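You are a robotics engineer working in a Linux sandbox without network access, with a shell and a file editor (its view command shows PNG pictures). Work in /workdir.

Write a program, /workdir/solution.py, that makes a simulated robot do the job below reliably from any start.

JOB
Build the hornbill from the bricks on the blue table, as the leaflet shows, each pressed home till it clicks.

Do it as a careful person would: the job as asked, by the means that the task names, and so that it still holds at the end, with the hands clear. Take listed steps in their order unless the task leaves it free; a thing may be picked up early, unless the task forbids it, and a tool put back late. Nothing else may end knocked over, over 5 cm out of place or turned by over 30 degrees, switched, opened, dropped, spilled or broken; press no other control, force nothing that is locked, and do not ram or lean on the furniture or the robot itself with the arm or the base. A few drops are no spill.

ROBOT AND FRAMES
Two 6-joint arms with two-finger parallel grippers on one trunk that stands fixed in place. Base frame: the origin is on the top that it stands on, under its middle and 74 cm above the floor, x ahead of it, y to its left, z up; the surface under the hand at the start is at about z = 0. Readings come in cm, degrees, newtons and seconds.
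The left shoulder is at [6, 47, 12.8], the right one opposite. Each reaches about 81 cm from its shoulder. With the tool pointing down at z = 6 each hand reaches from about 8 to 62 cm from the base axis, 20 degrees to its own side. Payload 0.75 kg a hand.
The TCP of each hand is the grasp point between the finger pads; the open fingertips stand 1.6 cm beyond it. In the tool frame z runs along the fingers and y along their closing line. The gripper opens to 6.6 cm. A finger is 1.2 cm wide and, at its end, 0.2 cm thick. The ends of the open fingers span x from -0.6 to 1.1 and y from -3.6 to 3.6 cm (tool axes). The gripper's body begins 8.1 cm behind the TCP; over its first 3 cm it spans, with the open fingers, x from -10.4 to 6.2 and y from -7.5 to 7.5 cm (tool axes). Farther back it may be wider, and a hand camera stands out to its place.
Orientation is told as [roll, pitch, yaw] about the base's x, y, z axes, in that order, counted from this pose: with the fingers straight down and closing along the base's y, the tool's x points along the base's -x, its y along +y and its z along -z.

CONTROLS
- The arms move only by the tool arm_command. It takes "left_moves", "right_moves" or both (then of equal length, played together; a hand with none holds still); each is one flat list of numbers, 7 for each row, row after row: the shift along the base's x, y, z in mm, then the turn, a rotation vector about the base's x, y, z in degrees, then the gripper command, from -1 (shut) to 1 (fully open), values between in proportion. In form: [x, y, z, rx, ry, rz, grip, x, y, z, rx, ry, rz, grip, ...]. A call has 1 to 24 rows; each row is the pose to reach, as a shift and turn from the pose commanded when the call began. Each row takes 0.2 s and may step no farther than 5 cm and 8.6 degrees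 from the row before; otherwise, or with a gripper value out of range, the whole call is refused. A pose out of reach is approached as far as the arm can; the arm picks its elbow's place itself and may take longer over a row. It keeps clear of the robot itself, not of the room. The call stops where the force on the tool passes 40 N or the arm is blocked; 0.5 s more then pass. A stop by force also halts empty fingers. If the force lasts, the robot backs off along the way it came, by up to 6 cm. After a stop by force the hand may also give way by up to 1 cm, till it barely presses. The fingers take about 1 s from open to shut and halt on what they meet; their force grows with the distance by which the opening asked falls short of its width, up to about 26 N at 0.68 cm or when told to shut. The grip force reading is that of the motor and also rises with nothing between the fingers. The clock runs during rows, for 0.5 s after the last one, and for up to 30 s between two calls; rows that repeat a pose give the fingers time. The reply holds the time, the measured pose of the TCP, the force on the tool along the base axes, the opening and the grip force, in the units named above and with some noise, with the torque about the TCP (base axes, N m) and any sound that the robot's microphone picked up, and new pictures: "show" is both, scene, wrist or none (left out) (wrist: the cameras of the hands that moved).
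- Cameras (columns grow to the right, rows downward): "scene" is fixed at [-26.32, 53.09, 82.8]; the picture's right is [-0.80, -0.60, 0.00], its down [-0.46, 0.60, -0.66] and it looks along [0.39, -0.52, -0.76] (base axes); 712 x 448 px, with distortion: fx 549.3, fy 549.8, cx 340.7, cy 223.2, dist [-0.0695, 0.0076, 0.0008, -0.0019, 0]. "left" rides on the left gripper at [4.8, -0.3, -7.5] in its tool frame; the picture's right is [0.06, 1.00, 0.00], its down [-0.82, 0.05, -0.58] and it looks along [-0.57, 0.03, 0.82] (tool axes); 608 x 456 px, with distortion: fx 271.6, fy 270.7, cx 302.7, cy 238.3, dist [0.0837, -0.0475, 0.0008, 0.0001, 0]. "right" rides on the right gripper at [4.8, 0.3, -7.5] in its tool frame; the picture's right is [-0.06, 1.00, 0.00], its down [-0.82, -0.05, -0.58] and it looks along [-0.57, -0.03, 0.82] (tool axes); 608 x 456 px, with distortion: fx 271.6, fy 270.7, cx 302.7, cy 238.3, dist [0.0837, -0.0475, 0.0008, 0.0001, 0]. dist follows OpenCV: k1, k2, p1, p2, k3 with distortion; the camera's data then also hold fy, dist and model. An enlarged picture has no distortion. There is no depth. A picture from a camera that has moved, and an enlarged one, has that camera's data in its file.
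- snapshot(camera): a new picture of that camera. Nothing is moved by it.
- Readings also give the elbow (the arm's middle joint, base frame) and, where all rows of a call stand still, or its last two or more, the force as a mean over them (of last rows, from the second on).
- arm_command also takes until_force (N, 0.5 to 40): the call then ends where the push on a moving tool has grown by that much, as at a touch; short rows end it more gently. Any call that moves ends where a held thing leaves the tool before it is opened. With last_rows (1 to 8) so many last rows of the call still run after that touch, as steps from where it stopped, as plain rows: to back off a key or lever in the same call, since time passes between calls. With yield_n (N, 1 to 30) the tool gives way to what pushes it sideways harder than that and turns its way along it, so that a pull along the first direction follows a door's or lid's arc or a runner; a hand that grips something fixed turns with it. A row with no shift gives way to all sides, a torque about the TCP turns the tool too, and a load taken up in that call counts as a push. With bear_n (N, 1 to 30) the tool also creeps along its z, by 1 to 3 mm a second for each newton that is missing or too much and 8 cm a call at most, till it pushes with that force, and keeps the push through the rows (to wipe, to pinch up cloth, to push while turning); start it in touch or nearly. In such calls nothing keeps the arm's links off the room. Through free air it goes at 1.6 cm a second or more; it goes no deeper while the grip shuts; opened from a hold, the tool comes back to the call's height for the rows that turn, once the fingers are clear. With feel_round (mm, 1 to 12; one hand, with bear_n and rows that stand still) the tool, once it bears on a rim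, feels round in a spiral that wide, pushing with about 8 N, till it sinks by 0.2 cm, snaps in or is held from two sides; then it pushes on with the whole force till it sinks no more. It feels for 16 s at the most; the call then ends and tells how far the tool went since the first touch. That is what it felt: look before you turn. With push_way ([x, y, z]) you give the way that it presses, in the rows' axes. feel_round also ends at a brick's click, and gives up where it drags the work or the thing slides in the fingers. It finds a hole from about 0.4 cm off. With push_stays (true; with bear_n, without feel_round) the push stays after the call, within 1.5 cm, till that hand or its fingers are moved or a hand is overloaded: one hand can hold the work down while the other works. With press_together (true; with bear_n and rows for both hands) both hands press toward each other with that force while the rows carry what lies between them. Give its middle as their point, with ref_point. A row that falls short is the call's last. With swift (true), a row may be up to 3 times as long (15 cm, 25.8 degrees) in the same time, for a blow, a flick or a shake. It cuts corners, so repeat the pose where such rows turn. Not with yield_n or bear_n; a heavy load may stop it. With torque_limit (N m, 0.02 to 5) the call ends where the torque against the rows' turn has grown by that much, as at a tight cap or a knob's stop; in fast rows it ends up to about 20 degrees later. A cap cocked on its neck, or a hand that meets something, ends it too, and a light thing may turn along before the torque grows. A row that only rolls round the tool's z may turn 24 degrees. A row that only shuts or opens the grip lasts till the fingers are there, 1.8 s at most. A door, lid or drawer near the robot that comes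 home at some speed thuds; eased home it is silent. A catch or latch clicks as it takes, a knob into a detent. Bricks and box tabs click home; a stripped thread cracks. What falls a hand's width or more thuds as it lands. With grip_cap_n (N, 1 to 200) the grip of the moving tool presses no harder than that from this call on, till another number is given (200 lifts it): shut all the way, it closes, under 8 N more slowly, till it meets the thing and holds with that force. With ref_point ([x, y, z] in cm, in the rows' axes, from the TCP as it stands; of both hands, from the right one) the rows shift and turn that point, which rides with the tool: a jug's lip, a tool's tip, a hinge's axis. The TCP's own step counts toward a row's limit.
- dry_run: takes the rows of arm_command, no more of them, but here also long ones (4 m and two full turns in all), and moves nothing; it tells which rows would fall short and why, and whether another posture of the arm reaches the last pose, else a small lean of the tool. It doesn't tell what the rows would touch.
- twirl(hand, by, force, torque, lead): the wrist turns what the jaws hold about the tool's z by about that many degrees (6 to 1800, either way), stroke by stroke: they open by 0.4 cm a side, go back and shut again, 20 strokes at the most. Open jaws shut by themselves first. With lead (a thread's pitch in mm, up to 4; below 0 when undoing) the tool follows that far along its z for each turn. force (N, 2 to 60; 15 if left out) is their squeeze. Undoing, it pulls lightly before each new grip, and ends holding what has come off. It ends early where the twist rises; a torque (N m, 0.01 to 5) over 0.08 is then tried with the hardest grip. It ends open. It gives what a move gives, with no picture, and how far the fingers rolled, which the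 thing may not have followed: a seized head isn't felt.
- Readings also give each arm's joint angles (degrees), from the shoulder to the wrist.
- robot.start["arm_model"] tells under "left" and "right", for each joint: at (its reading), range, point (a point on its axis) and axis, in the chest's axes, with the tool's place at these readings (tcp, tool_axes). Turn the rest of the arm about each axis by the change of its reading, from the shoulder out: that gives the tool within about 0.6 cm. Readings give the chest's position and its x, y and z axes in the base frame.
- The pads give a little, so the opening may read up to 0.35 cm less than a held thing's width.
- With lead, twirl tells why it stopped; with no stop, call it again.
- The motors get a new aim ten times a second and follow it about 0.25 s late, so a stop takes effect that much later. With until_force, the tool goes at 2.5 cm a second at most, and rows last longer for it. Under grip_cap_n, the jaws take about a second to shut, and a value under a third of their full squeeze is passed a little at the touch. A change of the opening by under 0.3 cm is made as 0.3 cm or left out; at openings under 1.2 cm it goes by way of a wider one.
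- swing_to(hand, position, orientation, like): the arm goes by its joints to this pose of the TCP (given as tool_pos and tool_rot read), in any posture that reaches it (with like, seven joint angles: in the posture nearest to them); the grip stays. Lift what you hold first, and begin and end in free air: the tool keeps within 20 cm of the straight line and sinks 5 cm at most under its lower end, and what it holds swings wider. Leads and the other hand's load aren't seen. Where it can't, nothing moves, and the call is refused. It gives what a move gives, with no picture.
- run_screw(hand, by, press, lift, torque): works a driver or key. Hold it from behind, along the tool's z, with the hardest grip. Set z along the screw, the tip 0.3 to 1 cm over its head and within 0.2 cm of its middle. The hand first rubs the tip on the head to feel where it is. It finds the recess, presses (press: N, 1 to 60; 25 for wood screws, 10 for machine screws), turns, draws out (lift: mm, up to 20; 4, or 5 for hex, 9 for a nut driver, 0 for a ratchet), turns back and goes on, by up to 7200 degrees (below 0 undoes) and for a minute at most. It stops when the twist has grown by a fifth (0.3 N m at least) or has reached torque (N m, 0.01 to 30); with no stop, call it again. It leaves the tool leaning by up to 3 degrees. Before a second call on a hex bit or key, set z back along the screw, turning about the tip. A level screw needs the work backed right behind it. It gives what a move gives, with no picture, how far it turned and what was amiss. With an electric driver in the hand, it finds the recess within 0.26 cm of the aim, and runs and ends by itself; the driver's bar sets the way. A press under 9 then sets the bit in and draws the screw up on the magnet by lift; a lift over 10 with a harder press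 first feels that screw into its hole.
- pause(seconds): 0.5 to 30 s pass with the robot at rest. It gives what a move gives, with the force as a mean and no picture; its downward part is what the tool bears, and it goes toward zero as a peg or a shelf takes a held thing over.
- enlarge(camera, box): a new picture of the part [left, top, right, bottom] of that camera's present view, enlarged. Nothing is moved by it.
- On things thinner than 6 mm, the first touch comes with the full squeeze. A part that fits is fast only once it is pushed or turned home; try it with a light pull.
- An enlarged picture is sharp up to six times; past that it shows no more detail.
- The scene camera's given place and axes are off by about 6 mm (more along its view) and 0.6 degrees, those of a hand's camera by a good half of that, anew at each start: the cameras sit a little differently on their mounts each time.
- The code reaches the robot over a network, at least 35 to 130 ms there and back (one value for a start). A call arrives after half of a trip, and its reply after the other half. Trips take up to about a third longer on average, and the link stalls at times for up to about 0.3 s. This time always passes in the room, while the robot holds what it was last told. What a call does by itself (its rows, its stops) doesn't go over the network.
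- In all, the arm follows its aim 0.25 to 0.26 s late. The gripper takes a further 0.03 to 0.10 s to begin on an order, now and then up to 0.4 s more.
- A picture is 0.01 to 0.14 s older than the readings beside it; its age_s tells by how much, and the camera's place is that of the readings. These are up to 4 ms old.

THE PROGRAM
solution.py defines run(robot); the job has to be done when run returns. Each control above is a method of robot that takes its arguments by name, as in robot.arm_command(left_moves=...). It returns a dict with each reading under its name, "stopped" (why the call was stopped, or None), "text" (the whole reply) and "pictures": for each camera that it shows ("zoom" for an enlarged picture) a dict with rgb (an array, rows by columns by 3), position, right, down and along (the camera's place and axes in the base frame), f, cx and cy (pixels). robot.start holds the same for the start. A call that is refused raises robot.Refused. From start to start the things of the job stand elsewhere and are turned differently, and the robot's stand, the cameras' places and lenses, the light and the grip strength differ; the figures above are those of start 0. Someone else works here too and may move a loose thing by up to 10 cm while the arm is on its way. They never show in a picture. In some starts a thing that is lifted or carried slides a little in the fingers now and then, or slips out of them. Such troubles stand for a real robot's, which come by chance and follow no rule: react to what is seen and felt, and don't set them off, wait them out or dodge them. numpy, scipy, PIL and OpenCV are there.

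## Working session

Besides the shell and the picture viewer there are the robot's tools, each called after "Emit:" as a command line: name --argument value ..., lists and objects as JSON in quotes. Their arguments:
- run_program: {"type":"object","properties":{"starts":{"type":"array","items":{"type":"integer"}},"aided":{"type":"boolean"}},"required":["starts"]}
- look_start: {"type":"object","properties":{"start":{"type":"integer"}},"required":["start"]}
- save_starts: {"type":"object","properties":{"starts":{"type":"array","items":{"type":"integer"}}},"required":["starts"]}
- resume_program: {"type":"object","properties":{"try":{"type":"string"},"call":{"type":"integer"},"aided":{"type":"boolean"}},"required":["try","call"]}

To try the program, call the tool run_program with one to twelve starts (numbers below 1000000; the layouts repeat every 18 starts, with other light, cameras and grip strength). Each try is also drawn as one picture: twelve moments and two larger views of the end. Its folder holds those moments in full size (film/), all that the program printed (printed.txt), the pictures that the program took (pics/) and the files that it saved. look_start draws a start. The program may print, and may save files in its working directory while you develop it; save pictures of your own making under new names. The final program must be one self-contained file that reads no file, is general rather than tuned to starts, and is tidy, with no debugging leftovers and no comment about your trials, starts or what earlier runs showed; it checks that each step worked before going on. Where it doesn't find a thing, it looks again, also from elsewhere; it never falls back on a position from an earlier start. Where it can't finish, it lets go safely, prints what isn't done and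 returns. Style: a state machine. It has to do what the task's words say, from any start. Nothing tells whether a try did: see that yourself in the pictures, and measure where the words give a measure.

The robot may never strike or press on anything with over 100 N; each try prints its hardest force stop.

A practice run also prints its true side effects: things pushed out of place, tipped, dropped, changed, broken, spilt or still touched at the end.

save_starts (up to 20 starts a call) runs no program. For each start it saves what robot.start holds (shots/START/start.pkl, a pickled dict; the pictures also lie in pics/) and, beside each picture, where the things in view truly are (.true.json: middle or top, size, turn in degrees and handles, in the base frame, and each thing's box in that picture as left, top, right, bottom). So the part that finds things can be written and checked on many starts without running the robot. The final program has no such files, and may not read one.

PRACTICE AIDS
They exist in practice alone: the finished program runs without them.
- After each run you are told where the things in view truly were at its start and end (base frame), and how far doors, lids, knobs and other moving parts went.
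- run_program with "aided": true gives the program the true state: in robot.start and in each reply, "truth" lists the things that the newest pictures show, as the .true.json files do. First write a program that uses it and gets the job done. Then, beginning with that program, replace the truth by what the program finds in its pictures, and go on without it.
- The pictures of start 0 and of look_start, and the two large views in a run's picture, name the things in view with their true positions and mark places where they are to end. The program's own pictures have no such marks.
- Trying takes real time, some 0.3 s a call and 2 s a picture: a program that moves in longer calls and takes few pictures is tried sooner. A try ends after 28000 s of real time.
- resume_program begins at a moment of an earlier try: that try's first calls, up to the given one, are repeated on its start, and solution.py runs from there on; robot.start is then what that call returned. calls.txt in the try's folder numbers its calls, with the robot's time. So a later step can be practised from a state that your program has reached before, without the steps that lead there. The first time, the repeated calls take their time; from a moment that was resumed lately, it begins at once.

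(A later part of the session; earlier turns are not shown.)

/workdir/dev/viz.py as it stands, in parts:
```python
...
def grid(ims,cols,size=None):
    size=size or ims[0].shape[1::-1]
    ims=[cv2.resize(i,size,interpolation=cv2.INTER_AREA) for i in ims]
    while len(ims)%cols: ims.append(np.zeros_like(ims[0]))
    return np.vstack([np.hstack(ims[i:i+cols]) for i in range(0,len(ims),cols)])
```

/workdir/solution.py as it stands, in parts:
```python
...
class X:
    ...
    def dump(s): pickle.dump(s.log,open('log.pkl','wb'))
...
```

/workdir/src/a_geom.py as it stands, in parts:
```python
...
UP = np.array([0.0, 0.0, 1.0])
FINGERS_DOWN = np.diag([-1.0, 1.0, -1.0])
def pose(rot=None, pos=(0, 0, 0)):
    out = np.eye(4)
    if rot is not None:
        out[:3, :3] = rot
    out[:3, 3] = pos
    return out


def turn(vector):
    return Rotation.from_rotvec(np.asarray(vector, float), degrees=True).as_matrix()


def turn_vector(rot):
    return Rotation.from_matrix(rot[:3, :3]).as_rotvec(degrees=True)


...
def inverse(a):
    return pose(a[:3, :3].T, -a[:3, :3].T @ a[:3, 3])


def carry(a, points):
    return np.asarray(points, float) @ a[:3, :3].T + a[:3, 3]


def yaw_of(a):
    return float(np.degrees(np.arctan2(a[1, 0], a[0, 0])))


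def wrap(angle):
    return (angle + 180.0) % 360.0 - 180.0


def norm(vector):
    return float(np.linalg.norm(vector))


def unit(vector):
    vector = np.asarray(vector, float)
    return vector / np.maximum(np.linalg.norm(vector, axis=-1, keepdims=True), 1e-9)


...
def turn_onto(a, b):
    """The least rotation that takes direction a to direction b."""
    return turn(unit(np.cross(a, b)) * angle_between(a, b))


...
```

```bash
cd /workdir; cat > src/c_arm.py <<'E'


# ----------------------------------------------------------------------------
# The arms. All poses are those of the grip: the point between the fingertips.
# ----------------------------------------------------------------------------

TIPS = pose(pos=(0.3, 0, 1.6))                               # the grip in the tool's frame
FULL_GAP = 6.6
JOINTS = [0, 1, 3, 4, 5, 6]
DEAD_BAND = np.array([0.4, 0.7, 0.5, 0.4, 0.5, 0.85])        # degrees that a joint trails its command
GIVE = np.array([0, 0.23, 0.24, 0, 0, 0])                    # degrees that it yields per N m
UPPER_AND_FOREARM, WRIST_TO_TIPS, WRIST_LIMIT = 60.3, 21.6, 168.0


class Halted(Exception):
    """A move ended early: the arm met something, or the brick left the fingers."""


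def nudged(a, step):
    """The pose shifted and turned by a step of six numbers in the base's axes."""
    return pose(turn(step[3:]) @ a[:3, :3], a[:3, 3] + step[:3])


def step_between(a, b):
    return np.r_[b[:3, 3] - a[:3, 3], turn_vector(b[:3, :3] @ a[:3, :3].T)]


def raised(a, height):
    return pose(pos=(0, 0, height)) @ a


class Arm:
    """One arm with its gripper. It commands each joint ahead by that joint's dead band."""

    def __init__(self, robot, side):
        self.robot, self.side = robot, side
        model = robot.start["arm_model"][side]
        chest = pose(Rotation.from_matrix(np.transpose(robot.start["chest axes"])).as_matrix(),
                     robot.start["chest position"])
        self.zero = np.array(model["at"])[JOINTS]
        self.pivots = carry(chest, model["point"])[JOINTS]
        self.axes = unit(np.array(model["axis"])[JOINTS]) @ chest[:3, :3].T
        axes = Rotation.from_matrix(np.transpose(model["tool_axes"])).as_matrix()
        self.home = chest @ pose(axes, model["tcp"]) @ TIPS
        self.shoulder = self.pivots[1]
        self.read(robot.start)
        self.aim = self.pose               # where the command brings the grip if nothing is in the way
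        self.lead = np.zeros(6)            # how far the command is ahead of the aim, joint by joint
        self.opening = FULL_GAP
        self.eye = None                    # the grip's pose in the hand camera's frame

    def read(self, reply):
        side = self.side
        rot = Rotation.from_euler("xyz", reply[side + "_tool_rot"], degrees=True).as_matrix()
        self.pose = pose(rot @ FINGERS_DOWN, reply[side + "_tool_pos"]) @ TIPS
        self.joints = np.array(reply[side + "_joint angles"])[JOINTS]
        self.gap = reply[side + "_finger_gap"]
        self.force = np.array(reply[side + "_wrist_force"])

    def forward(self, joints):
        """The grip's pose at these joint angles, and its step for a degree of each joint."""
        chain, pivots, axes = np.eye(4), [], []
        for axis, pivot, rot in zip(self.axes, self.pivots, turn(self.axes * (joints - self.zero)[:, None])):
            pivots.append(carry(chain, pivot))
            axes.append(chain[:3, :3] @ axis)
            chain = chain @ pose(rot, pivot - rot @ pivot)
        grip = chain @ self.home
        return grip, np.r_[np.radians(np.cross(axes, grip[:3, 3] - pivots)).T, np.transpose(axes)]

    def solve(self, goal, joints):
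        for _ in range(4):
            grip, rates = self.forward(joints)
            change = np.linalg.solve(rates.T @ rates + 1e-5 * np.eye(6), rates.T @ step_between(grip, goal))
            joints = joints + np.clip(change, -15, 15)
        return joints, rates

    def stance(self, grip):
        """A pose as bearing and distance from the shoulder, height, wrist angle and two tilts."""
        away = grip[:2, 3] - self.shoulder[:2]
        bearing = np.degrees(np.arctan2(away[1], away[0]))
        tilt = turn_onto(-UP, grip[:3, 2])
        wrist = wrap(yaw_of(tilt.T @ grip[:3, :3] @ FINGERS_DOWN) - bearing)
        return np.r_[bearing, norm(away), grip[2, 3], wrist, turn_vector(tilt)[:2]]

    def pose_of(self, stance):
        bearing, distance, height, wrist, *tilt = stance
        x, y = self.shoulder[:2] + distance * turn([0, 0, bearing])[:2, 0]
        return pose(turn([*tilt, 0]) @ turn([0, 0, bearing + wrist]) @ FINGERS_DOWN, (x, y, height))

    def spare_reach(self, grip):
        """By how much the arm could reach beyond this pose; below zero if it can't take it."""
        if abs(self.stance(grip)[3]) > WRIST_LIMIT:
            return -1.0
        return UPPER_AND_FOREARM - norm(carry(grip, (0, 0, -WRIST_TO_TIPS)) - self.shoulder)

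    def path(self, stances, stride=3.0, twist=6.5):
        """Poses along these stances, a row apart."""
        poses = []
        for a, b in zip(stances, stances[1:]):
            change = b - a
            length = norm([np.radians(change[0]) * max(a[1], b[1]), *change[1:3]])
            angle = abs(change[0] + change[3]) + norm(change[4:])
            count = int(np.ceil(max(length / stride, angle / twist, 1e-3)))
            poses += [self.pose_of(a + change * k / count) for k in range(1, count + 1)]
        return poses

    def believe(self, share=1.0):
        """Take this share of the last miss as lasting, so that the next move makes up for it."""
        self.aim = nudged(self.aim, step_between(self.aim, self.pose) * share)

    def follow(self, poses, opening=None, pushes=None):
        """Go through these poses, a row each, pushing down by so many newtons. Gives what was heard."""
        self.opening = self.opening if opening is None else opening
        joints, rates = self.solve(self.aim, self.joints)
        lead, commands, leads = self.lead, [nudged(self.aim, rates @ self.lead)], [self.lead]
        for goal, push in zip(poses, pushes or [None] * len(poses)):
            before, (joints, rates) = joints, self.solve(goal, joints)
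            if push is None:
                lead = np.clip(lead + 8 * (joints - before), -DEAD_BAND, DEAD_BAND)
            else:
                lead = -GIVE * np.degrees(rates[2]) * push / 100
            start, end = commands[-1], nudged(goal, rates @ lead)
            step = step_between(start, end)
            count = int(max(norm(step[:3]) / 4.6, norm(step[3:]) / 8.3)) + 1
            commands += [nudged(start, step * k / count) for k in range(1, count + 1)]
        self.aim, self.lead = poses[-1], lead
        tools, heard = [command @ inverse(TIPS) for command in commands], ""
        grip = 2 * self.opening / FULL_GAP - 1
        while len(tools) > 1:
            count = min(24, len(tools) - 1)
            while norm(step_between(tools[0], tools[count])[3:]) > 170:
                count -= 1
            rows = [[*step_between(tools[0], tool) * [10, 10, 10, 1, 1, 1], grip] for tool in tools[1:count + 1]]
            reply = self.robot.arm_command(**{self.side + "_moves": np.ravel(rows).tolist()})
            self.read(reply)
            heard += str(reply.get("heard") or "")
            if reply["stopped"]:
                self.aim, self.lead = self.pose, np.zeros(6)
                raise Halted(heard + " " + reply["stopped"])
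            tools = tools[count:]
        return heard

    def go(self, goal, via=(), stride=3.0, opening=None):
        self.believe()
        self.follow(self.path([self.stance(self.pose), *via, self.stance(goal)], stride), opening)

    def rise(self, height, stride=3.0):
        self.go(raised(self.pose, height), stride=stride)

    def set_fingers(self, opening):
        self.follow([self.aim] * 2, opening)
E
cat > dev/e8.py <<'E'
import pickle
def run(robot):
    arms={s:Arm(robot,s) for s in('left','right')}; out={'start':robot.start,'zoom':[]}
    for a in arms.values():
        st=a.stance(a.pose); up=st.copy(); up[1]-=4; up[2]=max(st[2],28)
        back=np.r_[st[0],24,28,0,0,0]; park=np.r_[0,24,28,0,0,0]
        a.go(a.pose_of(park),[up,back]); print(a.side,np.round(st,1),np.round(a.stance(a.pose),1))
    r=robot.snapshot(camera='scene'); out['scene']=r
    for o in r['truth']:
        if 'box' not in o: continue
        l,t,rr,b=o['box']; c=np.array([l+rr,t+b])/2; k=max((rr-l)/712,(b-t)/448)*(1.05 if o['name']=='leaflet' else 2.2); k=min(1,max(k,1/8)); w=np.array([712,448])*k/2
        c=np.clip(c,w,np.array([712,448])-w)
        z=robot.enlarge(camera='scene',box=[int(v) for v in (*(c-w),*(c+w))]); out['zoom'].append((o,z['pictures']['zoom']))
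    for s,a in arms.items():
        out[s]=(robot.snapshot(camera=s),robot.enlarge(camera=s,box=[152,100,456,328]),a.pose,a.gap)
    pickle.dump(out,open('data.pkl','wb'))
E
cat src/a_geom.py src/b_fit.py src/c_arm.py dev/e8.py > solution.py
```

```text
(no output)
```

Emit:
run_program --starts '[0,1,2]' --aided true

```text
start 0: the program ran to its end; ended at 9 s after 7 calls; force stops 0; side effects: none; picture: runs/012_start0/film.png
truly, at the start (base frame, cm): green base plate middle [28.7, -2.1, 0.5], turned -145.0 degrees; brown two-by-four brick middle [38.6, -30.2, 1.2], turned -21.0 degrees; white two-by-two sloped brick middle [1.9, -10.5, 1.2], turned -38.0 degrees; white two-by-three brick middle [12.4, -9.3, 1.2], turned -148.0 degrees; black two-by-two sloped brick middle [9.3, 9.8, 1.2], turned -13.0 degrees; black two-by-two brick middle [2.1, 28.0, 1.2], turned 93.0 degrees; black two-by-two sloped brick middle [20.7, 30.6, 1.2], turned 0.0 degrees; black two-by-two brick middle [22.6, -25.5, 1.2], turned 52.0 degrees; yellow two-by-three sloped brick middle [28.3, 13.9, 1.2], turned -34.0 degrees; red two-by-two sloped brick middle [17.3, 1.5, 1.2], turned -65.0 degrees; leaflet middle [55.6, -4.7, 13.3], turned -90.0 degrees
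truly, at the end (base frame, cm): green base plate middle [28.7, -2.1, 0.5], turned -145.0 degrees; brown two-by-four brick middle [38.6, -30.2, 1.2], turned -21.0 degrees; white two-by-two sloped brick middle [1.9, -10.5, 1.2], turned -38.0 degrees; white two-by-three brick middle [12.4, -9.3, 1.2], turned -148.0 degrees; black two-by-two sloped brick middle [9.3, 9.8, 1.2], turned -13.0 degrees; black two-by-two brick middle [2.1, 28.0, 1.2], turned 93.0 degrees; black two-by-two sloped brick middle [20.7, 30.6, 1.2], turned 0.0 degrees; black two-by-two brick middle [22.6, -25.5, 1.2], turned 52.0 degrees; yellow two-by-three sloped brick middle [28.3, 13.9, 1.2], turned -34.0 degrees; red two-by-two sloped brick middle [17.3, 1.5, 1.2], turned -65.0 degrees
left [-27.5  35.9  23.2  27.4   0.6   1.1] [ 0.2 23.7 28.4 -0.9 -0.7  0.2]
right [ 55.7  50.3  18.9 -55.1  -1.1   0.9] [-0.4 23.5 28.9  1.3  0.6  0.2]

start 1: the program ran to its end; ended at 10 s after 7 calls; force stops 0; side effects: none; picture: runs/012_start1/film.png
truly, at the start (base frame, cm): green base plate middle [13.9, 6.8, 0.5], turned 102.0 degrees; brown two-by-four brick middle [22.2, 23.3, 1.2], turned -127.0 degrees; white two-by-two sloped brick middle [11.4, -31.8, 1.2], turned -163.0 degrees; white two-by-three brick middle [9.4, 18.9, 1.2], turned 134.0 degrees; black two-by-two sloped brick middle [33.9, -1.9, 1.2], turned -149.0 degrees; black two-by-two brick middle [16.8, -26.3, 1.2], turned 176.0 degrees; black two-by-two brick middle [18.1, -12.5, 1.2], turned -133.0 degrees; yellow two-by-three sloped brick middle [14.1, 31.4, 1.2], turned -25.0 degrees; red two-by-two sloped brick middle [6.7, -11.5, 1.2], turned 49.0 degrees
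truly, at the end (base frame, cm): green base plate middle [13.9, 6.8, 0.5], turned 102.0 degrees; brown two-by-four brick middle [22.2, 23.3, 1.2], turned -127.0 degrees; white two-by-two sloped brick middle [11.4, -31.8, 1.2], turned -163.0 degrees; white two-by-three brick middle [9.4, 18.9, 1.2], turned 134.0 degrees; black two-by-two sloped brick middle [33.9, -1.9, 1.2], turned -149.0 degrees; black two-by-two brick middle [16.8, -26.3, 1.2], turned 176.0 degrees; black two-by-two sloped brick middle [11.7, -20.7, 1.2], turned 11.0 degrees; black two-by-two brick middle [18.1, -12.5, 1.2], turned -133.0 degrees; yellow two-by-three sloped brick middle [14.1, 31.4, 1.2], turned -25.0 degrees; red two-by-two sloped brick middle [6.7, -11.5, 1.2], turned 49.0 degrees
left [-53.2  45.9  23.1  53.    0.9   0.8] [ 0.4 23.5 28.6 -1.  -0.8  0.6]
right [ 51.5  41.7  21.2 -51.1  -0.9   0.7] [ 0.1 23.6 28.5  0.5  0.8  0.5]

start 2: the program ran to its end; ended at 10 s after 7 calls; force stops 0; side effects: none; picture: runs/012_start2/film.png
truly, at the start (base frame, cm): green base plate middle [16.0, 3.5, 0.5], turned -17.0 degrees; brown two-by-four brick middle [36.9, -30.4, 1.2], turned 65.0 degrees; white two-by-two sloped brick middle [28.5, 4.2, 1.2], turned 105.0 degrees; white two-by-three brick middle [4.4, -11.1, 1.2], turned 144.0 degrees; black two-by-two sloped brick middle [27.3, 18.8, 1.2], turned 77.0 degrees; black two-by-two brick middle [33.1, 13.9, 1.2], turned -66.0 degrees; black two-by-two sloped brick middle [27.4, -4.6, 1.2], turned 38.0 degrees; black two-by-two brick middle [34.5, -10.5, 1.2], turned -108.0 degrees; yellow two-by-three sloped brick middle [18.7, -21.2, 1.2], turned 89.0 degrees; red two-by-two sloped brick middle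 [9.3, 19.7, 1.2], turned 140.0 degrees; leaflet middle [53.6, -14.6, 13.3], turned -91.0 degrees
truly, at the end (base frame, cm): green base plate middle [16.0, 3.5, 0.5], turned -17.0 degrees; brown two-by-four brick middle [36.9, -30.4, 1.2], turned 65.0 degrees; white two-by-two sloped brick middle [28.5, 4.2, 1.2], turned 105.0 degrees; white two-by-three brick middle [4.4, -11.1, 1.2], turned 144.0 degrees; black two-by-two sloped brick middle [27.3, 18.8, 1.2], turned 77.0 degrees; black two-by-two brick middle [33.1, 13.9, 1.2], turned -66.0 degrees; black two-by-two sloped brick middle [27.4, -4.6, 1.2], turned 38.0 degrees; black two-by-two brick middle [34.5, -10.5, 1.2], turned -108.0 degrees; yellow two-by-three sloped brick middle [18.7, -21.2, 1.2], turned 89.0 degrees; red two-by-two sloped brick middle [9.3, 19.7, 1.2], turned 140.0 degrees
left [-52.1  43.3  19.1  51.8   1.    0.8] [ 0.3 23.6 28.5 -0.8 -0.7  0.4]
right [ 52.9  44.8  23.  -52.5  -1.    0.8] [-0.9 23.5 28.6  1.8  0.7  0.3]
```

Emit:
run_program --starts '[3,4,5,6,7,8,9,10,11,12,13,14]' --aided true

```text
start 3: the program ran to its end; ended at 8 s after 7 calls; force stops 0; side effects: none; picture: runs/013_start3/film.png
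truly, at the start (base frame, cm): green base plate middle [19.3, 4.5, 0.5], turned 37.0 degrees; brown two-by-four brick middle [14.0, -22.7, 1.2], turned -155.0 degrees; white two-by-two sloped brick middle [8.4, -6.8, 1.2], turned -141.0 degrees; white two-by-three brick middle [24.7, -7.7, 1.2], turned 99.0 degrees; black two-by-two sloped brick middle [4.9, 34.1, 1.2], turned 54.0 degrees; black two-by-two brick middle [7.1, 9.4, 1.2], turned 59.0 degrees; black two-by-two sloped brick middle [34.1, 16.4, 1.2], turned -147.0 degrees; black two-by-two brick middle [3.5, -27.0, 1.2], turned 142.0 degrees; yellow two-by-three sloped brick middle [18.6, -32.3, 1.2], turned 48.0 degrees; red two-by-two sloped brick middle [-1.8, 11.7, 1.2], turned 72.0 degrees; leaflet middle [45.8, -10.6, 13.3], turned -86.0 degrees
truly, at the end (base frame, cm): green base plate middle [19.3, 4.5, 0.5], turned 37.0 degrees; brown two-by-four brick middle [14.0, -22.7, 1.2], turned -155.0 degrees; white two-by-two sloped brick middle [8.4, -6.8, 1.2], turned -141.0 degrees; white two-by-three brick middle [24.7, -7.7, 1.2], turned 99.0 degrees; black two-by-two sloped brick middle [4.9, 34.1, 1.2], turned 54.0 degrees; black two-by-two brick middle [7.1, 9.4, 1.2], turned 59.0 degrees; black two-by-two sloped brick middle [34.1, 16.4, 1.2], turned -147.0 degrees; black two-by-two brick middle [3.5, -27.0, 1.2], turned 142.0 degrees; yellow two-by-three sloped brick middle [18.6, -32.3, 1.2], turned 48.0 degrees; red two-by-two sloped brick middle [-1.8, 11.7, 1.2], turned 72.0 degrees
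left [-18.3  39.3  21.3  18.1   0.4   1.1] [-0.1 23.6 28.4 -0.7 -0.4  0.4]
right [ 53.7  46.4  19.  -53.2  -1.    0.8] [-0.4 23.5 28.7  1.4  0.7  0.3]

start 4: the program ran to its end; ended at 10 s after 7 calls; force stops 0; side effects: none; picture: runs/013_start4/film.png
truly, at the start (base frame, cm): green base plate middle [22.9, -11.5, 0.5], turned -110.0 degrees; brown two-by-four brick middle [33.6, -15.6, 1.2], turned 72.0 degrees; white two-by-two sloped brick middle [29.8, 1.0, 1.2], turned -139.0 degrees; white two-by-three brick middle [27.7, -40.0, 1.2], turned 31.0 degrees; black two-by-two sloped brick middle [19.0, 11.2, 1.2], turned 5.0 degrees; black two-by-two brick middle [22.1, 2.0, 1.2], turned 145.0 degrees; black two-by-two sloped brick middle [30.4, 12.0, 1.2], turned -51.0 degrees; black two-by-two brick middle [21.6, -33.0, 1.2], turned -25.0 degrees; yellow two-by-three sloped brick middle [5.1, -11.1, 1.2], turned 15.0 degrees; red two-by-two sloped brick middle [8.0, 26.3, 1.2], turned 12.0 degrees; leaflet middle [50.2, -4.7, 13.3], turned -90.0 degrees
truly, at the end (base frame, cm): green base plate middle [22.9, -11.5, 0.5], turned -110.0 degrees; brown two-by-four brick middle [33.6, -15.6, 1.2], turned 72.0 degrees; white two-by-two sloped brick middle [29.8, 1.0, 1.2], turned -139.0 degrees; white two-by-three brick middle [27.7, -40.0, 1.2], turned 31.0 degrees; black two-by-two sloped brick middle [19.0, 11.2, 1.2], turned 5.0 degrees; black two-by-two brick middle [22.1, 2.0, 1.2], turned 145.0 degrees; black two-by-two sloped brick middle [30.4, 12.0, 1.2], turned -51.0 degrees; black two-by-two brick middle [21.6, -33.0, 1.2], turned -25.0 degrees; yellow two-by-three sloped brick middle [5.1, -11.1, 1.2],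 turned 15.0 degrees; red two-by-two sloped brick middle [8.0, 26.3, 1.2], turned 12.0 degrees
left [-53.3  45.8  19.   52.9   1.    0.8] [ 0.4 23.5 28.6 -1.2 -0.7  0.3]
right [ 40.6  38.1  19.2 -40.3  -0.7   1. ] [-0.7 23.6 28.3  1.2  0.3  0.2]

start 5: the program ran to its end; ended at 6 s after 8 calls; force stops 0; side effects: none; picture: runs/013_start5/film.png
truly, at the start (base frame, cm): green base plate middle [21.8, 6.4, 0.5], turned -114.0 degrees; brown two-by-four brick middle [14.9, -12.9, 1.2], turned 94.0 degrees; white two-by-two sloped brick middle [22.7, 27.1, 1.2], turned -150.0 degrees; white two-by-three brick middle [22.9, -12.0, 1.2], turned 101.0 degrees; black two-by-two sloped brick middle [19.2, 36.3, 1.2], turned -96.0 degrees; black two-by-two brick middle [9.9, 19.3, 1.2], turned 33.0 degrees; black two-by-two sloped brick middle [34.1, 22.0, 1.2], turned -171.0 degrees; black two-by-two brick middle [-0.7, -10.0, 1.2], turned -118.0 degrees; yellow two-by-three sloped brick middle [33.6, -26.0, 1.2], turned -117.0 degrees; red two-by-two sloped brick middle [9.5, 24.9, 1.2], turned 96.0 degrees; leaflet middle [53.6, 2.6, 13.3], turned -86.0 degrees
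truly, at the end (base frame, cm): green base plate middle [21.8, 6.4, 0.5], turned -114.0 degrees; brown two-by-four brick middle [14.9, -12.9, 1.2], turned 94.0 degrees; white two-by-two sloped brick middle [22.7, 27.1, 1.2], turned -150.0 degrees; white two-by-three brick middle [22.9, -12.0, 1.2], turned 101.0 degrees; black two-by-two sloped brick middle [19.2, 36.3, 1.2], turned -96.0 degrees; black two-by-two brick middle [9.9, 19.3, 1.2], turned 33.0 degrees; black two-by-two sloped brick middle [34.1, 22.0, 1.2], turned -171.0 degrees; black two-by-two brick middle [-0.7, -10.0, 1.2], turned -118.0 degrees; yellow two-by-three sloped brick middle [33.6, -26.0, 1.2], turned -117.0 degrees; red two-by-two sloped brick middle [9.5, 24.9, 1.2], turned 96.0 degrees; leaflet middle [53.6, 2.6, 13.3], turned -86.0 degrees
left [-26.4  26.4  22.6  26.3   0.5   0.9] [-0.5 24.5 27.9 -0.3 -0.8  0.1]
right [ 65.1  53.2  18.9 -64.6  -1.3   0.7] [ 62.2  48.4  20.2 -72.9  -1.2   0.5]

start 6: the program ran to its end; ended at 9 s after 7 calls; force stops 0; side effects: none; picture: runs/013_start6/film.png
truly, at the start (base frame, cm): green base plate middle [29.8, -4.7, 0.5], turned -10.0 degrees; brown two-by-four brick middle [22.2, -36.5, 1.2], turned 127.0 degrees; white two-by-two sloped brick middle [34.4, -16.2, 1.2], turned 95.0 degrees; white two-by-three brick middle [26.3, -21.0, 1.2], turned -166.0 degrees; black two-by-two sloped brick middle [27.8, 26.4, 1.2], turned 126.0 degrees; black two-by-two brick middle [24.4, 7.9, 1.2], turned -43.0 degrees; black two-by-two sloped brick middle [15.6, -6.8, 1.2], turned 20.0 degrees; black two-by-two brick middle [17.9, 2.3, 1.2], turned 107.0 degrees; yellow two-by-three sloped brick middle [13.7, -26.9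, 1.2], turned -11.0 degrees; red two-by-two sloped brick middle [8.6, -10.8, 1.2], turned -117.0 degrees; leaflet middle [53.6, -11.5, 13.3], turned -99.0 degrees
truly, at the end (base frame, cm): green base plate middle [29.8, -4.7, 0.5], turned -10.0 degrees; brown two-by-four brick middle [22.2, -36.5, 1.2], turned 127.0 degrees; white two-by-two sloped brick middle [34.4, -16.2, 1.2], turned 95.0 degrees; white two-by-three brick middle [26.3, -21.0, 1.2], turned -166.0 degrees; black two-by-two sloped brick middle [27.8, 26.4, 1.2], turned 126.0 degrees; black two-by-two brick middle [24.4, 7.9, 1.2], turned -43.0 degrees; black two-by-two sloped brick middle [15.6, -6.8, 1.2], turned 20.0 degrees; black two-by-two brick middle [17.9, 2.3, 1.2], turned 107.0 degrees; yellow two-by-three sloped brick middle [13.7, -26.9, 1.2], turned -11.0 degrees; red two-by-two sloped brick middle [8.6, -10.8, 1.2], turned -117.0 degrees
left [-55.5  50.1  19.   55.    1.    0.8] [ 1.  23.5 28.6 -1.7 -0.7  0.6]
right [ 38.5  33.7  23.6 -38.4  -0.7   0.9] [-0.  23.5 28.2  0.9  0.3  0.4]

start 7: the program ran to its end; ended at 10 s after 7 calls; force stops 0; side effects: none; picture: runs/013_start7/film.png
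truly, at the start (base frame, cm): green base plate middle [17.3, -11.1, 0.5], turned -125.0 degrees; brown two-by-four brick middle [34.5, -17.2, 1.2], turned -148.0 degrees; white two-by-two sloped brick middle [39.4, 5.8, 1.2], turned 105.0 degrees; white two-by-three brick middle [29.3, -5.6, 1.2], turned 16.0 degrees; black two-by-two sloped brick middle [35.4, 29.0, 1.2], turned -127.0 degrees; black two-by-two brick middle [35.7, 11.3, 1.2], turned 169.0 degrees; black two-by-two sloped brick middle [17.9, 2.7, 1.2], turned 85.0 degrees; black two-by-two brick middle [34.7, -26.0, 1.2], turned 156.0 degrees; yellow two-by-three sloped brick middle [3.1, -19.7, 1.2], turned 138.0 degrees; red two-by-two sloped brick middle [32.8, 16.8, 1.2], turned 159.0 degrees; leaflet middle [61.9, 5.3, 13.3], turned -88.0 degrees
truly, at the end (base frame, cm): green base plate middle [17.3, -11.1, 0.5], turned -125.0 degrees; brown two-by-four brick middle [34.5, -17.2, 1.2], turned -148.0 degrees; white two-by-two sloped brick middle [39.4, 5.8, 1.2], turned 105.0 degrees; white two-by-three brick middle [29.3, -5.6, 1.2], turned 16.0 degrees; black two-by-two sloped brick middle [35.4, 29.0, 1.2], turned -127.0 degrees; black two-by-two brick middle [35.7, 11.3, 1.2], turned 169.0 degrees; black two-by-two sloped brick middle [17.9, 2.7, 1.2], turned 85.0 degrees; black two-by-two brick middle [34.7, -26.0, 1.2], turned 156.0 degrees; yellow two-by-three sloped brick middle [3.1, -19.7, 1.2], turned 138.0 degrees; red two-by-two sloped brick middle [32.8, 16.8, 1.2], turned 159.0 degrees
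left [-52.8  45.   23.5  52.5   1.    0.8] [ 0.5 23.3 28.5 -1.2 -0.5  0.5]
right [ 50.1  37.6  27.2 -49.9  -0.9   0.7] [ 0.3 23.5 28.4  0.4  1.   0.5]

start 8: the program ran to its end; ended at 8 s after 7 calls; force stops 0; side effects: none; picture: runs/013_start8/film.png
truly, at the start (base frame, cm): green base plate middle [26.1, 9.5, 0.5], turned -88.0 degrees; brown two-by-four brick middle [24.6, -31.7, 1.2], turned -32.0 degrees; white two-by-two sloped brick middle [21.9, 26.1, 1.2], turned -47.0 degrees; white two-by-three brick middle [12.4, -0.4, 1.2], turned -135.0 degrees; black two-by-two sloped brick middle [21.0, -9.9, 1.2], turned 126.0 degrees; black two-by-two brick middle [33.2, 19.6, 1.2], turned 144.0 degrees; black two-by-two sloped brick middle [35.2, 31.8, 1.2], turned -102.0 degrees; black two-by-two brick middle [36.7, -32.9, 1.2], turned 104.0 degrees; yellow two-by-three sloped brick middle [26.4, -23.0, 1.2], turned -98.0 degrees; red two-by-two sloped brick middle [14.2, 14.3, 1.2], turned 3.0 degrees; leaflet middle [58.9, 2.0, 13.3], turned -78.0 degrees
truly, at the end (base frame, cm): green base plate middle [26.1, 9.5, 0.5], turned -88.0 degrees; brown two-by-four brick middle [24.6, -31.7, 1.2], turned -32.0 degrees; white two-by-two sloped brick middle [21.9, 26.1, 1.2], turned -47.0 degrees; white two-by-three brick middle [12.4, -0.4, 1.2], turned -135.0 degrees; black two-by-two sloped brick middle [21.0, -9.9, 1.2], turned 126.0 degrees; black two-by-two brick middle [33.2, 19.6, 1.2], turned 144.0 degrees; black two-by-two sloped brick middle [35.2, 31.8, 1.2], turned -102.0 degrees; black two-by-two brick middle [36.7, -32.9, 1.2], turned 104.0 degrees; yellow two-by-three sloped brick middle [26.4, -23.0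, 1.2], turned -98.0 degrees; red two-by-two sloped brick middle [14.2, 14.3, 1.2], turned 3.0 degrees
left [-12.5  38.5  21.8  12.4   0.3   1.2] [-0.2 23.8 28.4 -0.3 -0.5 -0.1]
right [ 54.9  48.9  22.2 -54.5  -1.    0.7] [-0.7 23.6 28.7  1.1  1.2  0.5]

start 9: the program ran to its end; ended at 10 s after 7 calls; force stops 0; side effects: none; picture: runs/013_start9/film.png
truly, at the start (base frame, cm): green base plate middle [39.3, -6.1, 0.5], turned 123.0 degrees; brown two-by-four brick middle [23.3, -19.8, 1.2], turned 108.0 degrees; white two-by-two sloped brick middle [17.4, -0.4, 1.2], turned -141.0 degrees; white two-by-three brick middle [40.1, -23.0, 1.2], turned 174.0 degrees; black two-by-two sloped brick middle [19.1, 8.4, 1.2], turned -75.0 degrees; black two-by-two brick middle [26.2, 12.7, 1.2], turned 8.0 degrees; black two-by-two sloped brick middle [27.2, -3.1, 1.2], turned -95.0 degrees; black two-by-two brick middle [18.3, -29.1, 1.2], turned -126.0 degrees; yellow two-by-three sloped brick middle [28.8, 2.4, 1.2], turned 178.0 degrees; red two-by-two sloped brick middle [32.6, 25.1, 1.2], turned 73.0 degrees; leaflet middle [62.2, 6.5, 13.3], turned -92.0 degrees
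truly, at the end (base frame, cm): green base plate middle [39.3, -6.1, 0.5], turned 123.0 degrees; brown two-by-four brick middle [23.3, -19.8, 1.2], turned 108.0 degrees; white two-by-two sloped brick middle [17.4, -0.4, 1.2], turned -141.0 degrees; white two-by-three brick middle [40.1, -23.0, 1.2], turned 174.0 degrees; black two-by-two sloped brick middle [19.1, 8.4, 1.2], turned -75.0 degrees; black two-by-two brick middle [26.2, 12.7, 1.2], turned 8.0 degrees; black two-by-two sloped brick middle [27.2, -3.1, 1.2], turned -95.0 degrees; black two-by-two brick middle [18.3, -29.1, 1.2], turned -126.0 degrees; yellow two-by-three sloped brick middle [28.8, 2.4, 1.2], turned 178.0 degrees; red two-by-two sloped brick middle [32.6, 25.1, 1.2], turned 73.0 degrees
left [-52.4  44.   24.   52.1   1.    0.9] [ 1.  23.4 28.6 -1.7 -0.6  0.6]
right [ 51.8  42.2  24.  -51.5  -0.9   0.8] [-0.6 23.5 28.5  1.4  0.6  0.3]

start 10: the program ran to its end; ended at 10 s after 7 calls; force stops 0; side effects: none; picture: runs/013_start10/film.png
truly, at the start (base frame, cm): green base plate middle [19.1, -8.2, 0.5], turned 20.0 degrees; brown two-by-four brick middle [19.5, -29.4, 1.2], turned 45.0 degrees; white two-by-two sloped brick middle [29.1, 2.8, 1.2], turned -97.0 degrees; white two-by-three brick middle [38.6, 0.1, 1.2], turned -76.0 degrees; black two-by-two sloped brick middle [32.3, 24.2, 1.2], turned 45.0 degrees; black two-by-two brick middle [24.4, 43.4, 1.2], turned -76.0 degrees; black two-by-two sloped brick middle [29.7, 9.1, 1.2], turned 31.0 degrees; black two-by-two brick middle [21.6, 15.0, 1.2], turned -44.0 degrees; yellow two-by-three sloped brick middle [16.6, 1.7, 1.2], turned -174.0 degrees; red two-by-two sloped brick middle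 [24.5, 27.6, 1.2], turned -41.0 degrees; leaflet middle [58.0, 10.0, 13.3], turned -85.0 degrees
truly, at the end (base frame, cm): green base plate middle [19.1, -8.2, 0.5], turned 20.0 degrees; brown two-by-four brick middle [19.5, -29.4, 1.2], turned 45.0 degrees; white two-by-two sloped brick middle [29.1, 2.8, 1.2], turned -97.0 degrees; white two-by-three brick middle [38.6, 0.1, 1.2], turned -76.0 degrees; black two-by-two sloped brick middle [32.3, 24.2, 1.2], turned 45.0 degrees; black two-by-two brick middle [24.4, 43.4, 1.2], turned -76.0 degrees; black two-by-two sloped brick middle [29.7, 9.1, 1.2], turned 31.0 degrees; black two-by-two brick middle [21.6, 15.0, 1.2], turned -44.0 degrees; yellow two-by-three sloped brick middle [16.6, 1.7, 1.2], turned -174.0 degrees; red two-by-two sloped brick middle [24.5, 27.6, 1.2], turned -41.0 degrees
left [-41.9  40.9  19.1  41.6   0.8   0.9] [ 0.  23.5 28.5 -0.9 -0.6  0.1]
right [ 53.3  45.5  19.1 -52.8  -1.    0.9] [-0.2 23.7 28.6  1.2  0.6  0.3]

start 11: the program ran to its end; ended at 6 s after 8 calls; force stops 0; side effects: none; picture: runs/013_start11/film.png
truly, at the start (base frame, cm): green base plate middle [27.4, 9.2, 0.5], turned 6.0 degrees; brown two-by-four brick middle [18.4, -21.5, 1.2], turned -105.0 degrees; white two-by-two sloped brick middle [30.6, 22.3, 1.2], turned 41.0 degrees; white two-by-three brick middle [45.7, -25.6, 1.2], turned -27.0 degrees; black two-by-two sloped brick middle [30.3, 45.2, 1.2], turned -80.0 degrees; black two-by-two brick middle [5.6, 12.9, 1.2], turned -15.0 degrees; black two-by-two sloped brick middle [30.4, -0.8, 1.2], turned -6.0 degrees; black two-by-two brick middle [18.5, -13.5, 1.2], turned -151.0 degrees; yellow two-by-three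 sloped brick middle [33.8, -19.4, 1.2], turned -56.0 degrees; red two-by-two sloped brick middle [17.2, 31.3, 1.2], turned -45.0 degrees; leaflet middle [53.9, 0.4, 13.3], turned -86.0 degrees
truly, at the end (base frame, cm): green base plate middle [27.4, 9.2, 0.5], turned 6.0 degrees; brown two-by-four brick middle [18.4, -21.5, 1.2], turned -105.0 degrees; white two-by-two sloped brick middle [30.6, 22.3, 1.2], turned 41.0 degrees; white two-by-three brick middle [45.7, -25.6, 1.2], turned -27.0 degrees; black two-by-two sloped brick middle [30.3, 45.2, 1.2], turned -80.0 degrees; black two-by-two brick middle [5.6, 12.9, 1.2], turned -15.0 degrees; black two-by-two sloped brick middle [30.4, -0.8, 1.2], turned -6.0 degrees; black two-by-two brick middle [18.5, -13.5, 1.2], turned -151.0 degrees; yellow two-by-three sloped brick middle [33.8, -19.4, 1.2], turned -56.0 degrees; red two-by-two sloped brick middle [17.2, 31.3, 1.2], turned -45.0 degrees; leaflet middle [53.9, 0.4, 13.3], turned -86.0 degrees
left [-28.3  26.8  32.2  28.3   0.5   0.8] [-0.6 23.9 28.  -0.3 -0.8 -0.6]
right [ 64.4  51.6  18.9 -63.9  -1.2   0.7] [ 62.9  46.3  26.2 -68.5  -1.9   1.4]

start 12: the program ran to its end; ended at 9 s after 7 calls; force stops 0; side effects: none; picture: runs/013_start12/film.png
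truly, at the start (base frame, cm): green base plate middle [16.5, 20.6, 0.5], turned -78.0 degrees; brown two-by-four brick middle [34.1, -29.0, 1.2], turned -100.0 degrees; white two-by-two sloped brick middle [36.0, -1.6, 1.2], turned -97.0 degrees; white two-by-three brick middle [8.1, -14.1, 1.2], turned 55.0 degrees; black two-by-two sloped brick middle [32.4, 26.2, 1.2], turned -109.0 degrees; black two-by-two brick middle [14.7, 4.5, 1.2], turned 164.0 degrees; black two-by-two sloped brick middle [21.7, 1.7, 1.2], turned 17.0 degrees; black two-by-two brick middle [11.9, -34.8, 1.2], turned 7.0 degrees; yellow two-by-three sloped brick middle [23.2, -28.0, 1.2], turned 35.0 degrees; red two-by-two sloped brick middle [15.8, -11.6, 1.2], turned -149.0 degrees; leaflet middle [52.2, -13.0, 13.3], turned -91.0 degrees
truly, at the end (base frame, cm): green base plate middle [16.5, 20.6, 0.5], turned -78.0 degrees; brown two-by-four brick middle [34.1, -29.0, 1.2], turned -100.0 degrees; white two-by-two sloped brick middle [36.0, -1.6, 1.2], turned -97.0 degrees; white two-by-three brick middle [8.1, -14.1, 1.2], turned 55.0 degrees; black two-by-two sloped brick middle [32.4, 26.2, 1.2], turned -109.0 degrees; black two-by-two brick middle [14.7, 4.5, 1.2], turned 164.0 degrees; black two-by-two sloped brick middle [21.7, 1.7, 1.2], turned 17.0 degrees; black two-by-two brick middle [11.9, -34.8, 1.2], turned 7.0 degrees; yellow two-by-three sloped brick middle [23.2, -28.0, 1.2], turned 35.0 degrees; red two-by-two sloped brick middle [15.8, -11.6, 1.2], turned -149.0 degrees
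left [-37.8  32.3  22.2  37.7   0.6   0.9] [ 0.3 23.9 28.3 -1.1 -0.2 -0.1]
right [ 54.4  47.9  22.2 -53.9  -1.    0.9] [-0.8 23.5 28.7  1.2  0.8  0.2]

start 13: the program ran to its end; ended at 10 s after 7 calls; force stops 0; side effects: none; picture: runs/013_start13/film.png
truly, at the start (base frame, cm): green base plate middle [31.7, -4.4, 0.5], turned 176.0 degrees; brown two-by-four brick middle [15.1, -26.3, 1.2], turned 121.0 degrees; white two-by-two sloped brick middle [14.4, 13.9, 1.2], turned 9.0 degrees; white two-by-three brick middle [18.4, -8.8, 1.2], turned -90.0 degrees; black two-by-two sloped brick middle [19.9, 0.2, 1.2], turned 161.0 degrees; black two-by-two brick middle [24.2, 9.7, 1.2], turned -2.0 degrees; black two-by-two sloped brick middle [14.9, 22.7, 1.2], turned -6.0 degrees; black two-by-two brick middle [26.5, -21.4, 1.2], turned 174.0 degrees; yellow two-by-three sloped brick middle [9.3, -13.8, 1.2], turned -24.0 degrees; red two-by-two sloped brick middle [11.4, 4.3, 1.2], turned -26.0 degrees; leaflet middle [57.1, -17.4, 13.3], turned -92.0 degrees
truly, at the end (base frame, cm): green base plate middle [31.7, -4.4, 0.5], turned 176.0 degrees; brown two-by-four brick middle [15.1, -26.3, 1.2], turned 121.0 degrees; white two-by-two sloped brick middle [14.4, 13.9, 1.2], turned 9.0 degrees; white two-by-three brick middle [18.4, -8.8, 1.2], turned -90.0 degrees; black two-by-two sloped brick middle [19.9, 0.2, 1.2], turned 161.0 degrees; black two-by-two brick middle [24.2, 9.7, 1.2], turned -2.0 degrees; black two-by-two sloped brick middle [14.9, 22.7, 1.2], turned -6.0 degrees; black two-by-two brick middle [26.5, -21.4, 1.2], turned 174.0 degrees; yellow two-by-three sloped brick middle [9.3, -13.8, 1.2], turned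 -24.0 degrees; red two-by-two sloped brick middle [11.4, 4.3, 1.2], turned -26.0 degrees
left [-42.6  42.4  19.1  42.4   0.9   1. ] [ 0.2 23.7 28.6 -1.  -0.5  0.3]
right [ 61.3  44.1  19.1 -60.8  -1.1   0.6] [-0.4 23.5 28.5  0.8  1.2  0.7]

start 14: the program ran to its end; ended at 9 s after 7 calls; force stops 0; side effects: none; picture: runs/013_start14/film.png
truly, at the start (base frame, cm): green base plate middle [38.3, 12.4, 0.5], turned -166.0 degrees; brown two-by-four brick middle [10.3, -23.8, 1.2], turned 89.0 degrees; white two-by-two sloped brick middle [24.1, -7.7, 1.2], turned -70.0 degrees; white two-by-three brick middle [27.7, -28.2, 1.2], turned -25.0 degrees; black two-by-two sloped brick middle [31.7, 43.8, 1.2], turned 113.0 degrees; black two-by-two brick middle [40.3, 23.8, 1.2], turned -99.0 degrees; black two-by-two sloped brick middle [15.7, 21.0, 1.2], turned -43.0 degrees; black two-by-two brick middle [16.7, -7.7, 1.2], turned 163.0 degrees; yellow two-by-three sloped brick middle [27.7, -20.1, 1.2], turned -47.0 degrees; red two-by-two sloped brick middle [16.1, 14.0, 1.2], turned 112.0 degrees; leaflet middle [60.0, 6.3, 13.3], turned -95.0 degrees
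truly, at the end (base frame, cm): green base plate middle [38.3, 12.4, 0.5], turned -166.0 degrees; brown two-by-four brick middle [10.3, -23.8, 1.2], turned 89.0 degrees; white two-by-two sloped brick middle [24.1, -7.7, 1.2], turned -70.0 degrees; white two-by-three brick middle [27.7, -28.2, 1.2], turned -25.0 degrees; black two-by-two sloped brick middle [31.7, 43.8, 1.2], turned 113.0 degrees; black two-by-two brick middle [40.3, 23.8, 1.2], turned -99.0 degrees; black two-by-two sloped brick middle [15.7, 21.0, 1.2], turned -43.0 degrees; black two-by-two brick middle [16.7, -7.7, 1.2], turned 163.0 degrees; yellow two-by-three sloped brick middle [27.7, -20.1, 1.2], turned -47.0 degrees; red two-by-two sloped brick middle [16.1, 14.0, 1.2], turned 112.0 degrees
left [-36.7  29.2  30.2  36.5   0.7   0.9] [ 0.1 24.  28.  -1.1 -0.5 -0.6]
right [ 64.1  51.4  19.  -63.6  -1.2   0.6] [-0.4 23.5 28.8  0.9  1.   0.5]
```

Emit:
run_program --starts '[15,16,17]' --aided true

```text
start 15: the program ran to its end; ended at 9 s after 7 calls; force stops 0; side effects: none; picture: runs/014_start15/film.png
truly, at the start (base frame, cm): green base plate middle [31.3, 0.2, 0.5], turned -100.0 degrees; brown two-by-four brick middle [35.6, -42.8, 1.2], turned -118.0 degrees; white two-by-two sloped brick middle [21.1, 4.2, 1.2], turned -114.0 degrees; white two-by-three brick middle [26.9, -39.9, 1.2], turned 175.0 degrees; black two-by-two sloped brick middle [23.6, 22.2, 1.2], turned -107.0 degrees; black two-by-two brick middle [14.7, 9.7, 1.2], turned -98.0 degrees; black two-by-two sloped brick middle [25.8, 13.5, 1.2], turned -167.0 degrees; black two-by-two brick middle [21.8, -16.5, 1.2], turned -32.0 degrees; yellow two-by-three sloped brick middle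 [16.3, -10.1, 1.2], turned 156.0 degrees; red two-by-two sloped brick middle [41.7, 10.3, 1.2], turned -140.0 degrees; leaflet middle [53.1, -19.8, 13.3], turned -97.0 degrees
truly, at the end (base frame, cm): green base plate middle [31.3, 0.2, 0.5], turned -100.0 degrees; brown two-by-four brick middle [35.6, -42.8, 1.2], turned -118.0 degrees; white two-by-two sloped brick middle [21.1, 4.2, 1.2], turned -114.0 degrees; white two-by-three brick middle [26.9, -39.9, 1.2], turned 175.0 degrees; black two-by-two sloped brick middle [23.6, 22.2, 1.2], turned -107.0 degrees; black two-by-two brick middle [14.7, 9.7, 1.2], turned -98.0 degrees; black two-by-two sloped brick middle [25.8, 13.5, 1.2], turned -167.0 degrees; black two-by-two brick middle [21.8, -16.5, 1.2], turned -32.0 degrees; yellow two-by-three sloped brick middle [16.3, -10.1, 1.2], turned 156.0 degrees; red two-by-two sloped brick middle [41.7, 10.3, 1.2], turned -140.0 degrees; leaflet middle [53.1, -19.8, 13.3], turned -97.0 degrees
left [-39.2  35.5  21.4  39.    0.8   0.9] [-0.1 23.6 28.3 -0.2 -1.1  0.4]
right [ 55.2  49.3  19.  -54.5  -1.    0.8] [-0.4 23.5 28.8  1.2  0.6  0.2]

start 16: the program ran to its end; ended at 9 s after 7 calls; force stops 0; side effects: none; picture: runs/014_start16/film.png
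truly, at the start (base frame, cm): green base plate middle [14.6, -9.8, 0.5], turned 116.0 degrees; brown two-by-four brick middle [24.7, -29.9, 1.2], turned -22.0 degrees; white two-by-two sloped brick middle [8.5, 3.1, 1.2], turned 82.0 degrees; white two-by-three brick middle [2.3, -31.6, 1.2], turned -86.0 degrees; black two-by-two sloped brick middle [1.6, 20.2, 1.2], turned 104.0 degrees; black two-by-two brick middle [13.3, 27.3, 1.2], turned 128.0 degrees; black two-by-two sloped brick middle [27.1, 3.0, 1.2], turned -117.0 degrees; black two-by-two brick middle [27.5, -6.5, 1.2], turned 170.0 degrees; yellow two-by-three sloped brick middle [0.8, -24.6, 1.2], turned 126.0 degrees; red two-by-two sloped brick middle [5.1, 28.6, 1.2], turned -144.0 degrees; leaflet middle [48.0, -8.9, 13.3], turned -103.0 degrees
truly, at the end (base frame, cm): green base plate middle [14.6, -9.8, 0.5], turned 116.0 degrees; brown two-by-four brick middle [24.7, -29.9, 1.2], turned -22.0 degrees; white two-by-two sloped brick middle [8.5, 3.1, 1.2], turned 82.0 degrees; white two-by-three brick middle [2.3, -31.6, 1.2], turned -86.0 degrees; black two-by-two sloped brick middle [1.6, 20.2, 1.2], turned 104.0 degrees; black two-by-two brick middle [13.3, 27.3, 1.2], turned 128.0 degrees; black two-by-two sloped brick middle [27.1, 3.0, 1.2], turned -117.0 degrees; black two-by-two brick middle [27.5, -6.5, 1.2], turned 170.0 degrees; yellow two-by-three sloped brick middle [0.8, -24.6, 1.2], turned 126.0 degrees; red two-by-two sloped brick middle [5.1, 28.6, 1.2], turned -144.0 degrees
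left [-55.8  50.8  19.   55.3   1.    0.8] [ 0.8 23.6 28.8 -1.5 -0.9  0.5]
right [ 49.5  33.2  30.  -49.2  -0.8   0.7] [-0.6 23.8 28.2  1.4  0.5 -0.4]

start 17: the program ran to its end; ended at 10 s after 7 calls; force stops 0; side effects: none; picture: runs/014_start17/film.png
truly, at the start (base frame, cm): green base plate middle [30.5, -4.0, 0.5], turned -45.0 degrees; brown two-by-four brick middle [18.4, -33.0, 1.2], turned -101.0 degrees; white two-by-two sloped brick middle [7.6, 3.9, 1.2], turned -104.0 degrees; white two-by-three brick middle [29.9, -19.1, 1.2], turned 11.0 degrees; black two-by-two sloped brick middle [29.7, 16.3, 1.2], turned -173.0 degrees; black two-by-two brick middle [11.1, 30.9, 1.2], turned -47.0 degrees; black two-by-two sloped brick middle [3.7, 9.5, 1.2], turned -66.0 degrees; black two-by-two brick middle [24.5, -33.0, 1.2], turned -138.0 degrees; yellow two-by-three sloped brick middle [3.5, -20.9, 1.2], turned -65.0 degrees; red two-by-two sloped brick middle [19.4, 7.2, 1.2], turned 97.0 degrees; leaflet middle [53.8, -6.5, 13.3], turned -95.0 degrees
truly, at the end (base frame, cm): green base plate middle [30.5, -4.0, 0.5], turned -45.0 degrees; brown two-by-four brick middle [18.4, -33.0, 1.2], turned -101.0 degrees; white two-by-two sloped brick middle [7.6, 3.9, 1.2], turned -104.0 degrees; white two-by-three brick middle [29.9, -19.1, 1.2], turned 11.0 degrees; black two-by-two sloped brick middle [29.7, 16.3, 1.2], turned -173.0 degrees; black two-by-two brick middle [11.1, 30.9, 1.2], turned -47.0 degrees; black two-by-two sloped brick middle [3.7, 9.5, 1.2], turned -66.0 degrees; black two-by-two brick middle [24.5, -33.0, 1.2], turned -138.0 degrees; yellow two-by-three sloped brick middle [3.5, -20.9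, 1.2], turned -65.0 degrees; red two-by-two sloped brick middle [19.4, 7.2, 1.2], turned 97.0 degrees
left [-51.   40.8  25.6  50.8   0.9   0.8] [ 0.4 23.7 28.4 -1.  -0.6  0.2]
right [ 53.4  46.   22.7 -52.9  -1.1   0.9] [-0.5 23.6 28.6  1.   0.7  0.1]
```

```bash
cd /workdir/dev; cat > data.py <<'E'
from viz import *
def D(i): return pickle.load(open(glob.glob(f'/workdir/runs/01[234]_start{i}/data.pkl')[0],'rb'))
E
python - <<'E'
from data import *
ims=[D(i)['scene']['pictures']['scene']['rgb'][:,:,::-1] for i in range(18)]
cv2.imwrite('../v/a.png',grid(ims[:9],3,(640,403))); cv2.imwrite('../v/b.png',grid(ims[9:],3,(640,403)))
E
```

```text
(no output)
```

```bash
cd /workdir/dev; cat ../runs/013_start5/calls.txt; python - <<'E'
from data import *
for i in(5,11):
    s=D(i)['start']; print(s['left_tool_pos'],s['right_tool_pos'],s['right_joint angles'])
print(D(5)['scene']['truth'][:2])
E
```

```text
1 3.3 s arm_command
2 4.2 s arm_command
3 5.3 s arm_command
4 5.4 s snapshot
5 5.6 s snapshot
6 5.7 s enlarge
7 5.8 s snapshot
8 6.0 s enlarge
[29.99, 35.26, 24.18] [28.72, 1.25, 20.5] [64.8, 49.6, 0.0, 15.2, 0.1, 116.6, 64.3]
[29.92, 34.28, 33.79] [28.65, -0.42, 20.54] [64.0, 38.6, 0.0, 36.0, 0.1, 106.8, 63.5]
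[{'name': 'green base plate', 'centre': [21.8, 6.4, 0.5], 'size': [12.8, 6.4, 1.1], 'yaw': -114.0, 'tilt': 0, 'foot_top_z': [0.0, 1.1]}, {'name': 'brown two-by-four brick', 'centre': [14.9, -12.9, 1.2], 'size': [6.4, 3.2, 2.3], 'yaw': 94.0, 'tilt': 0, 'foot_top_z': [0.0, 2.3]}]
```

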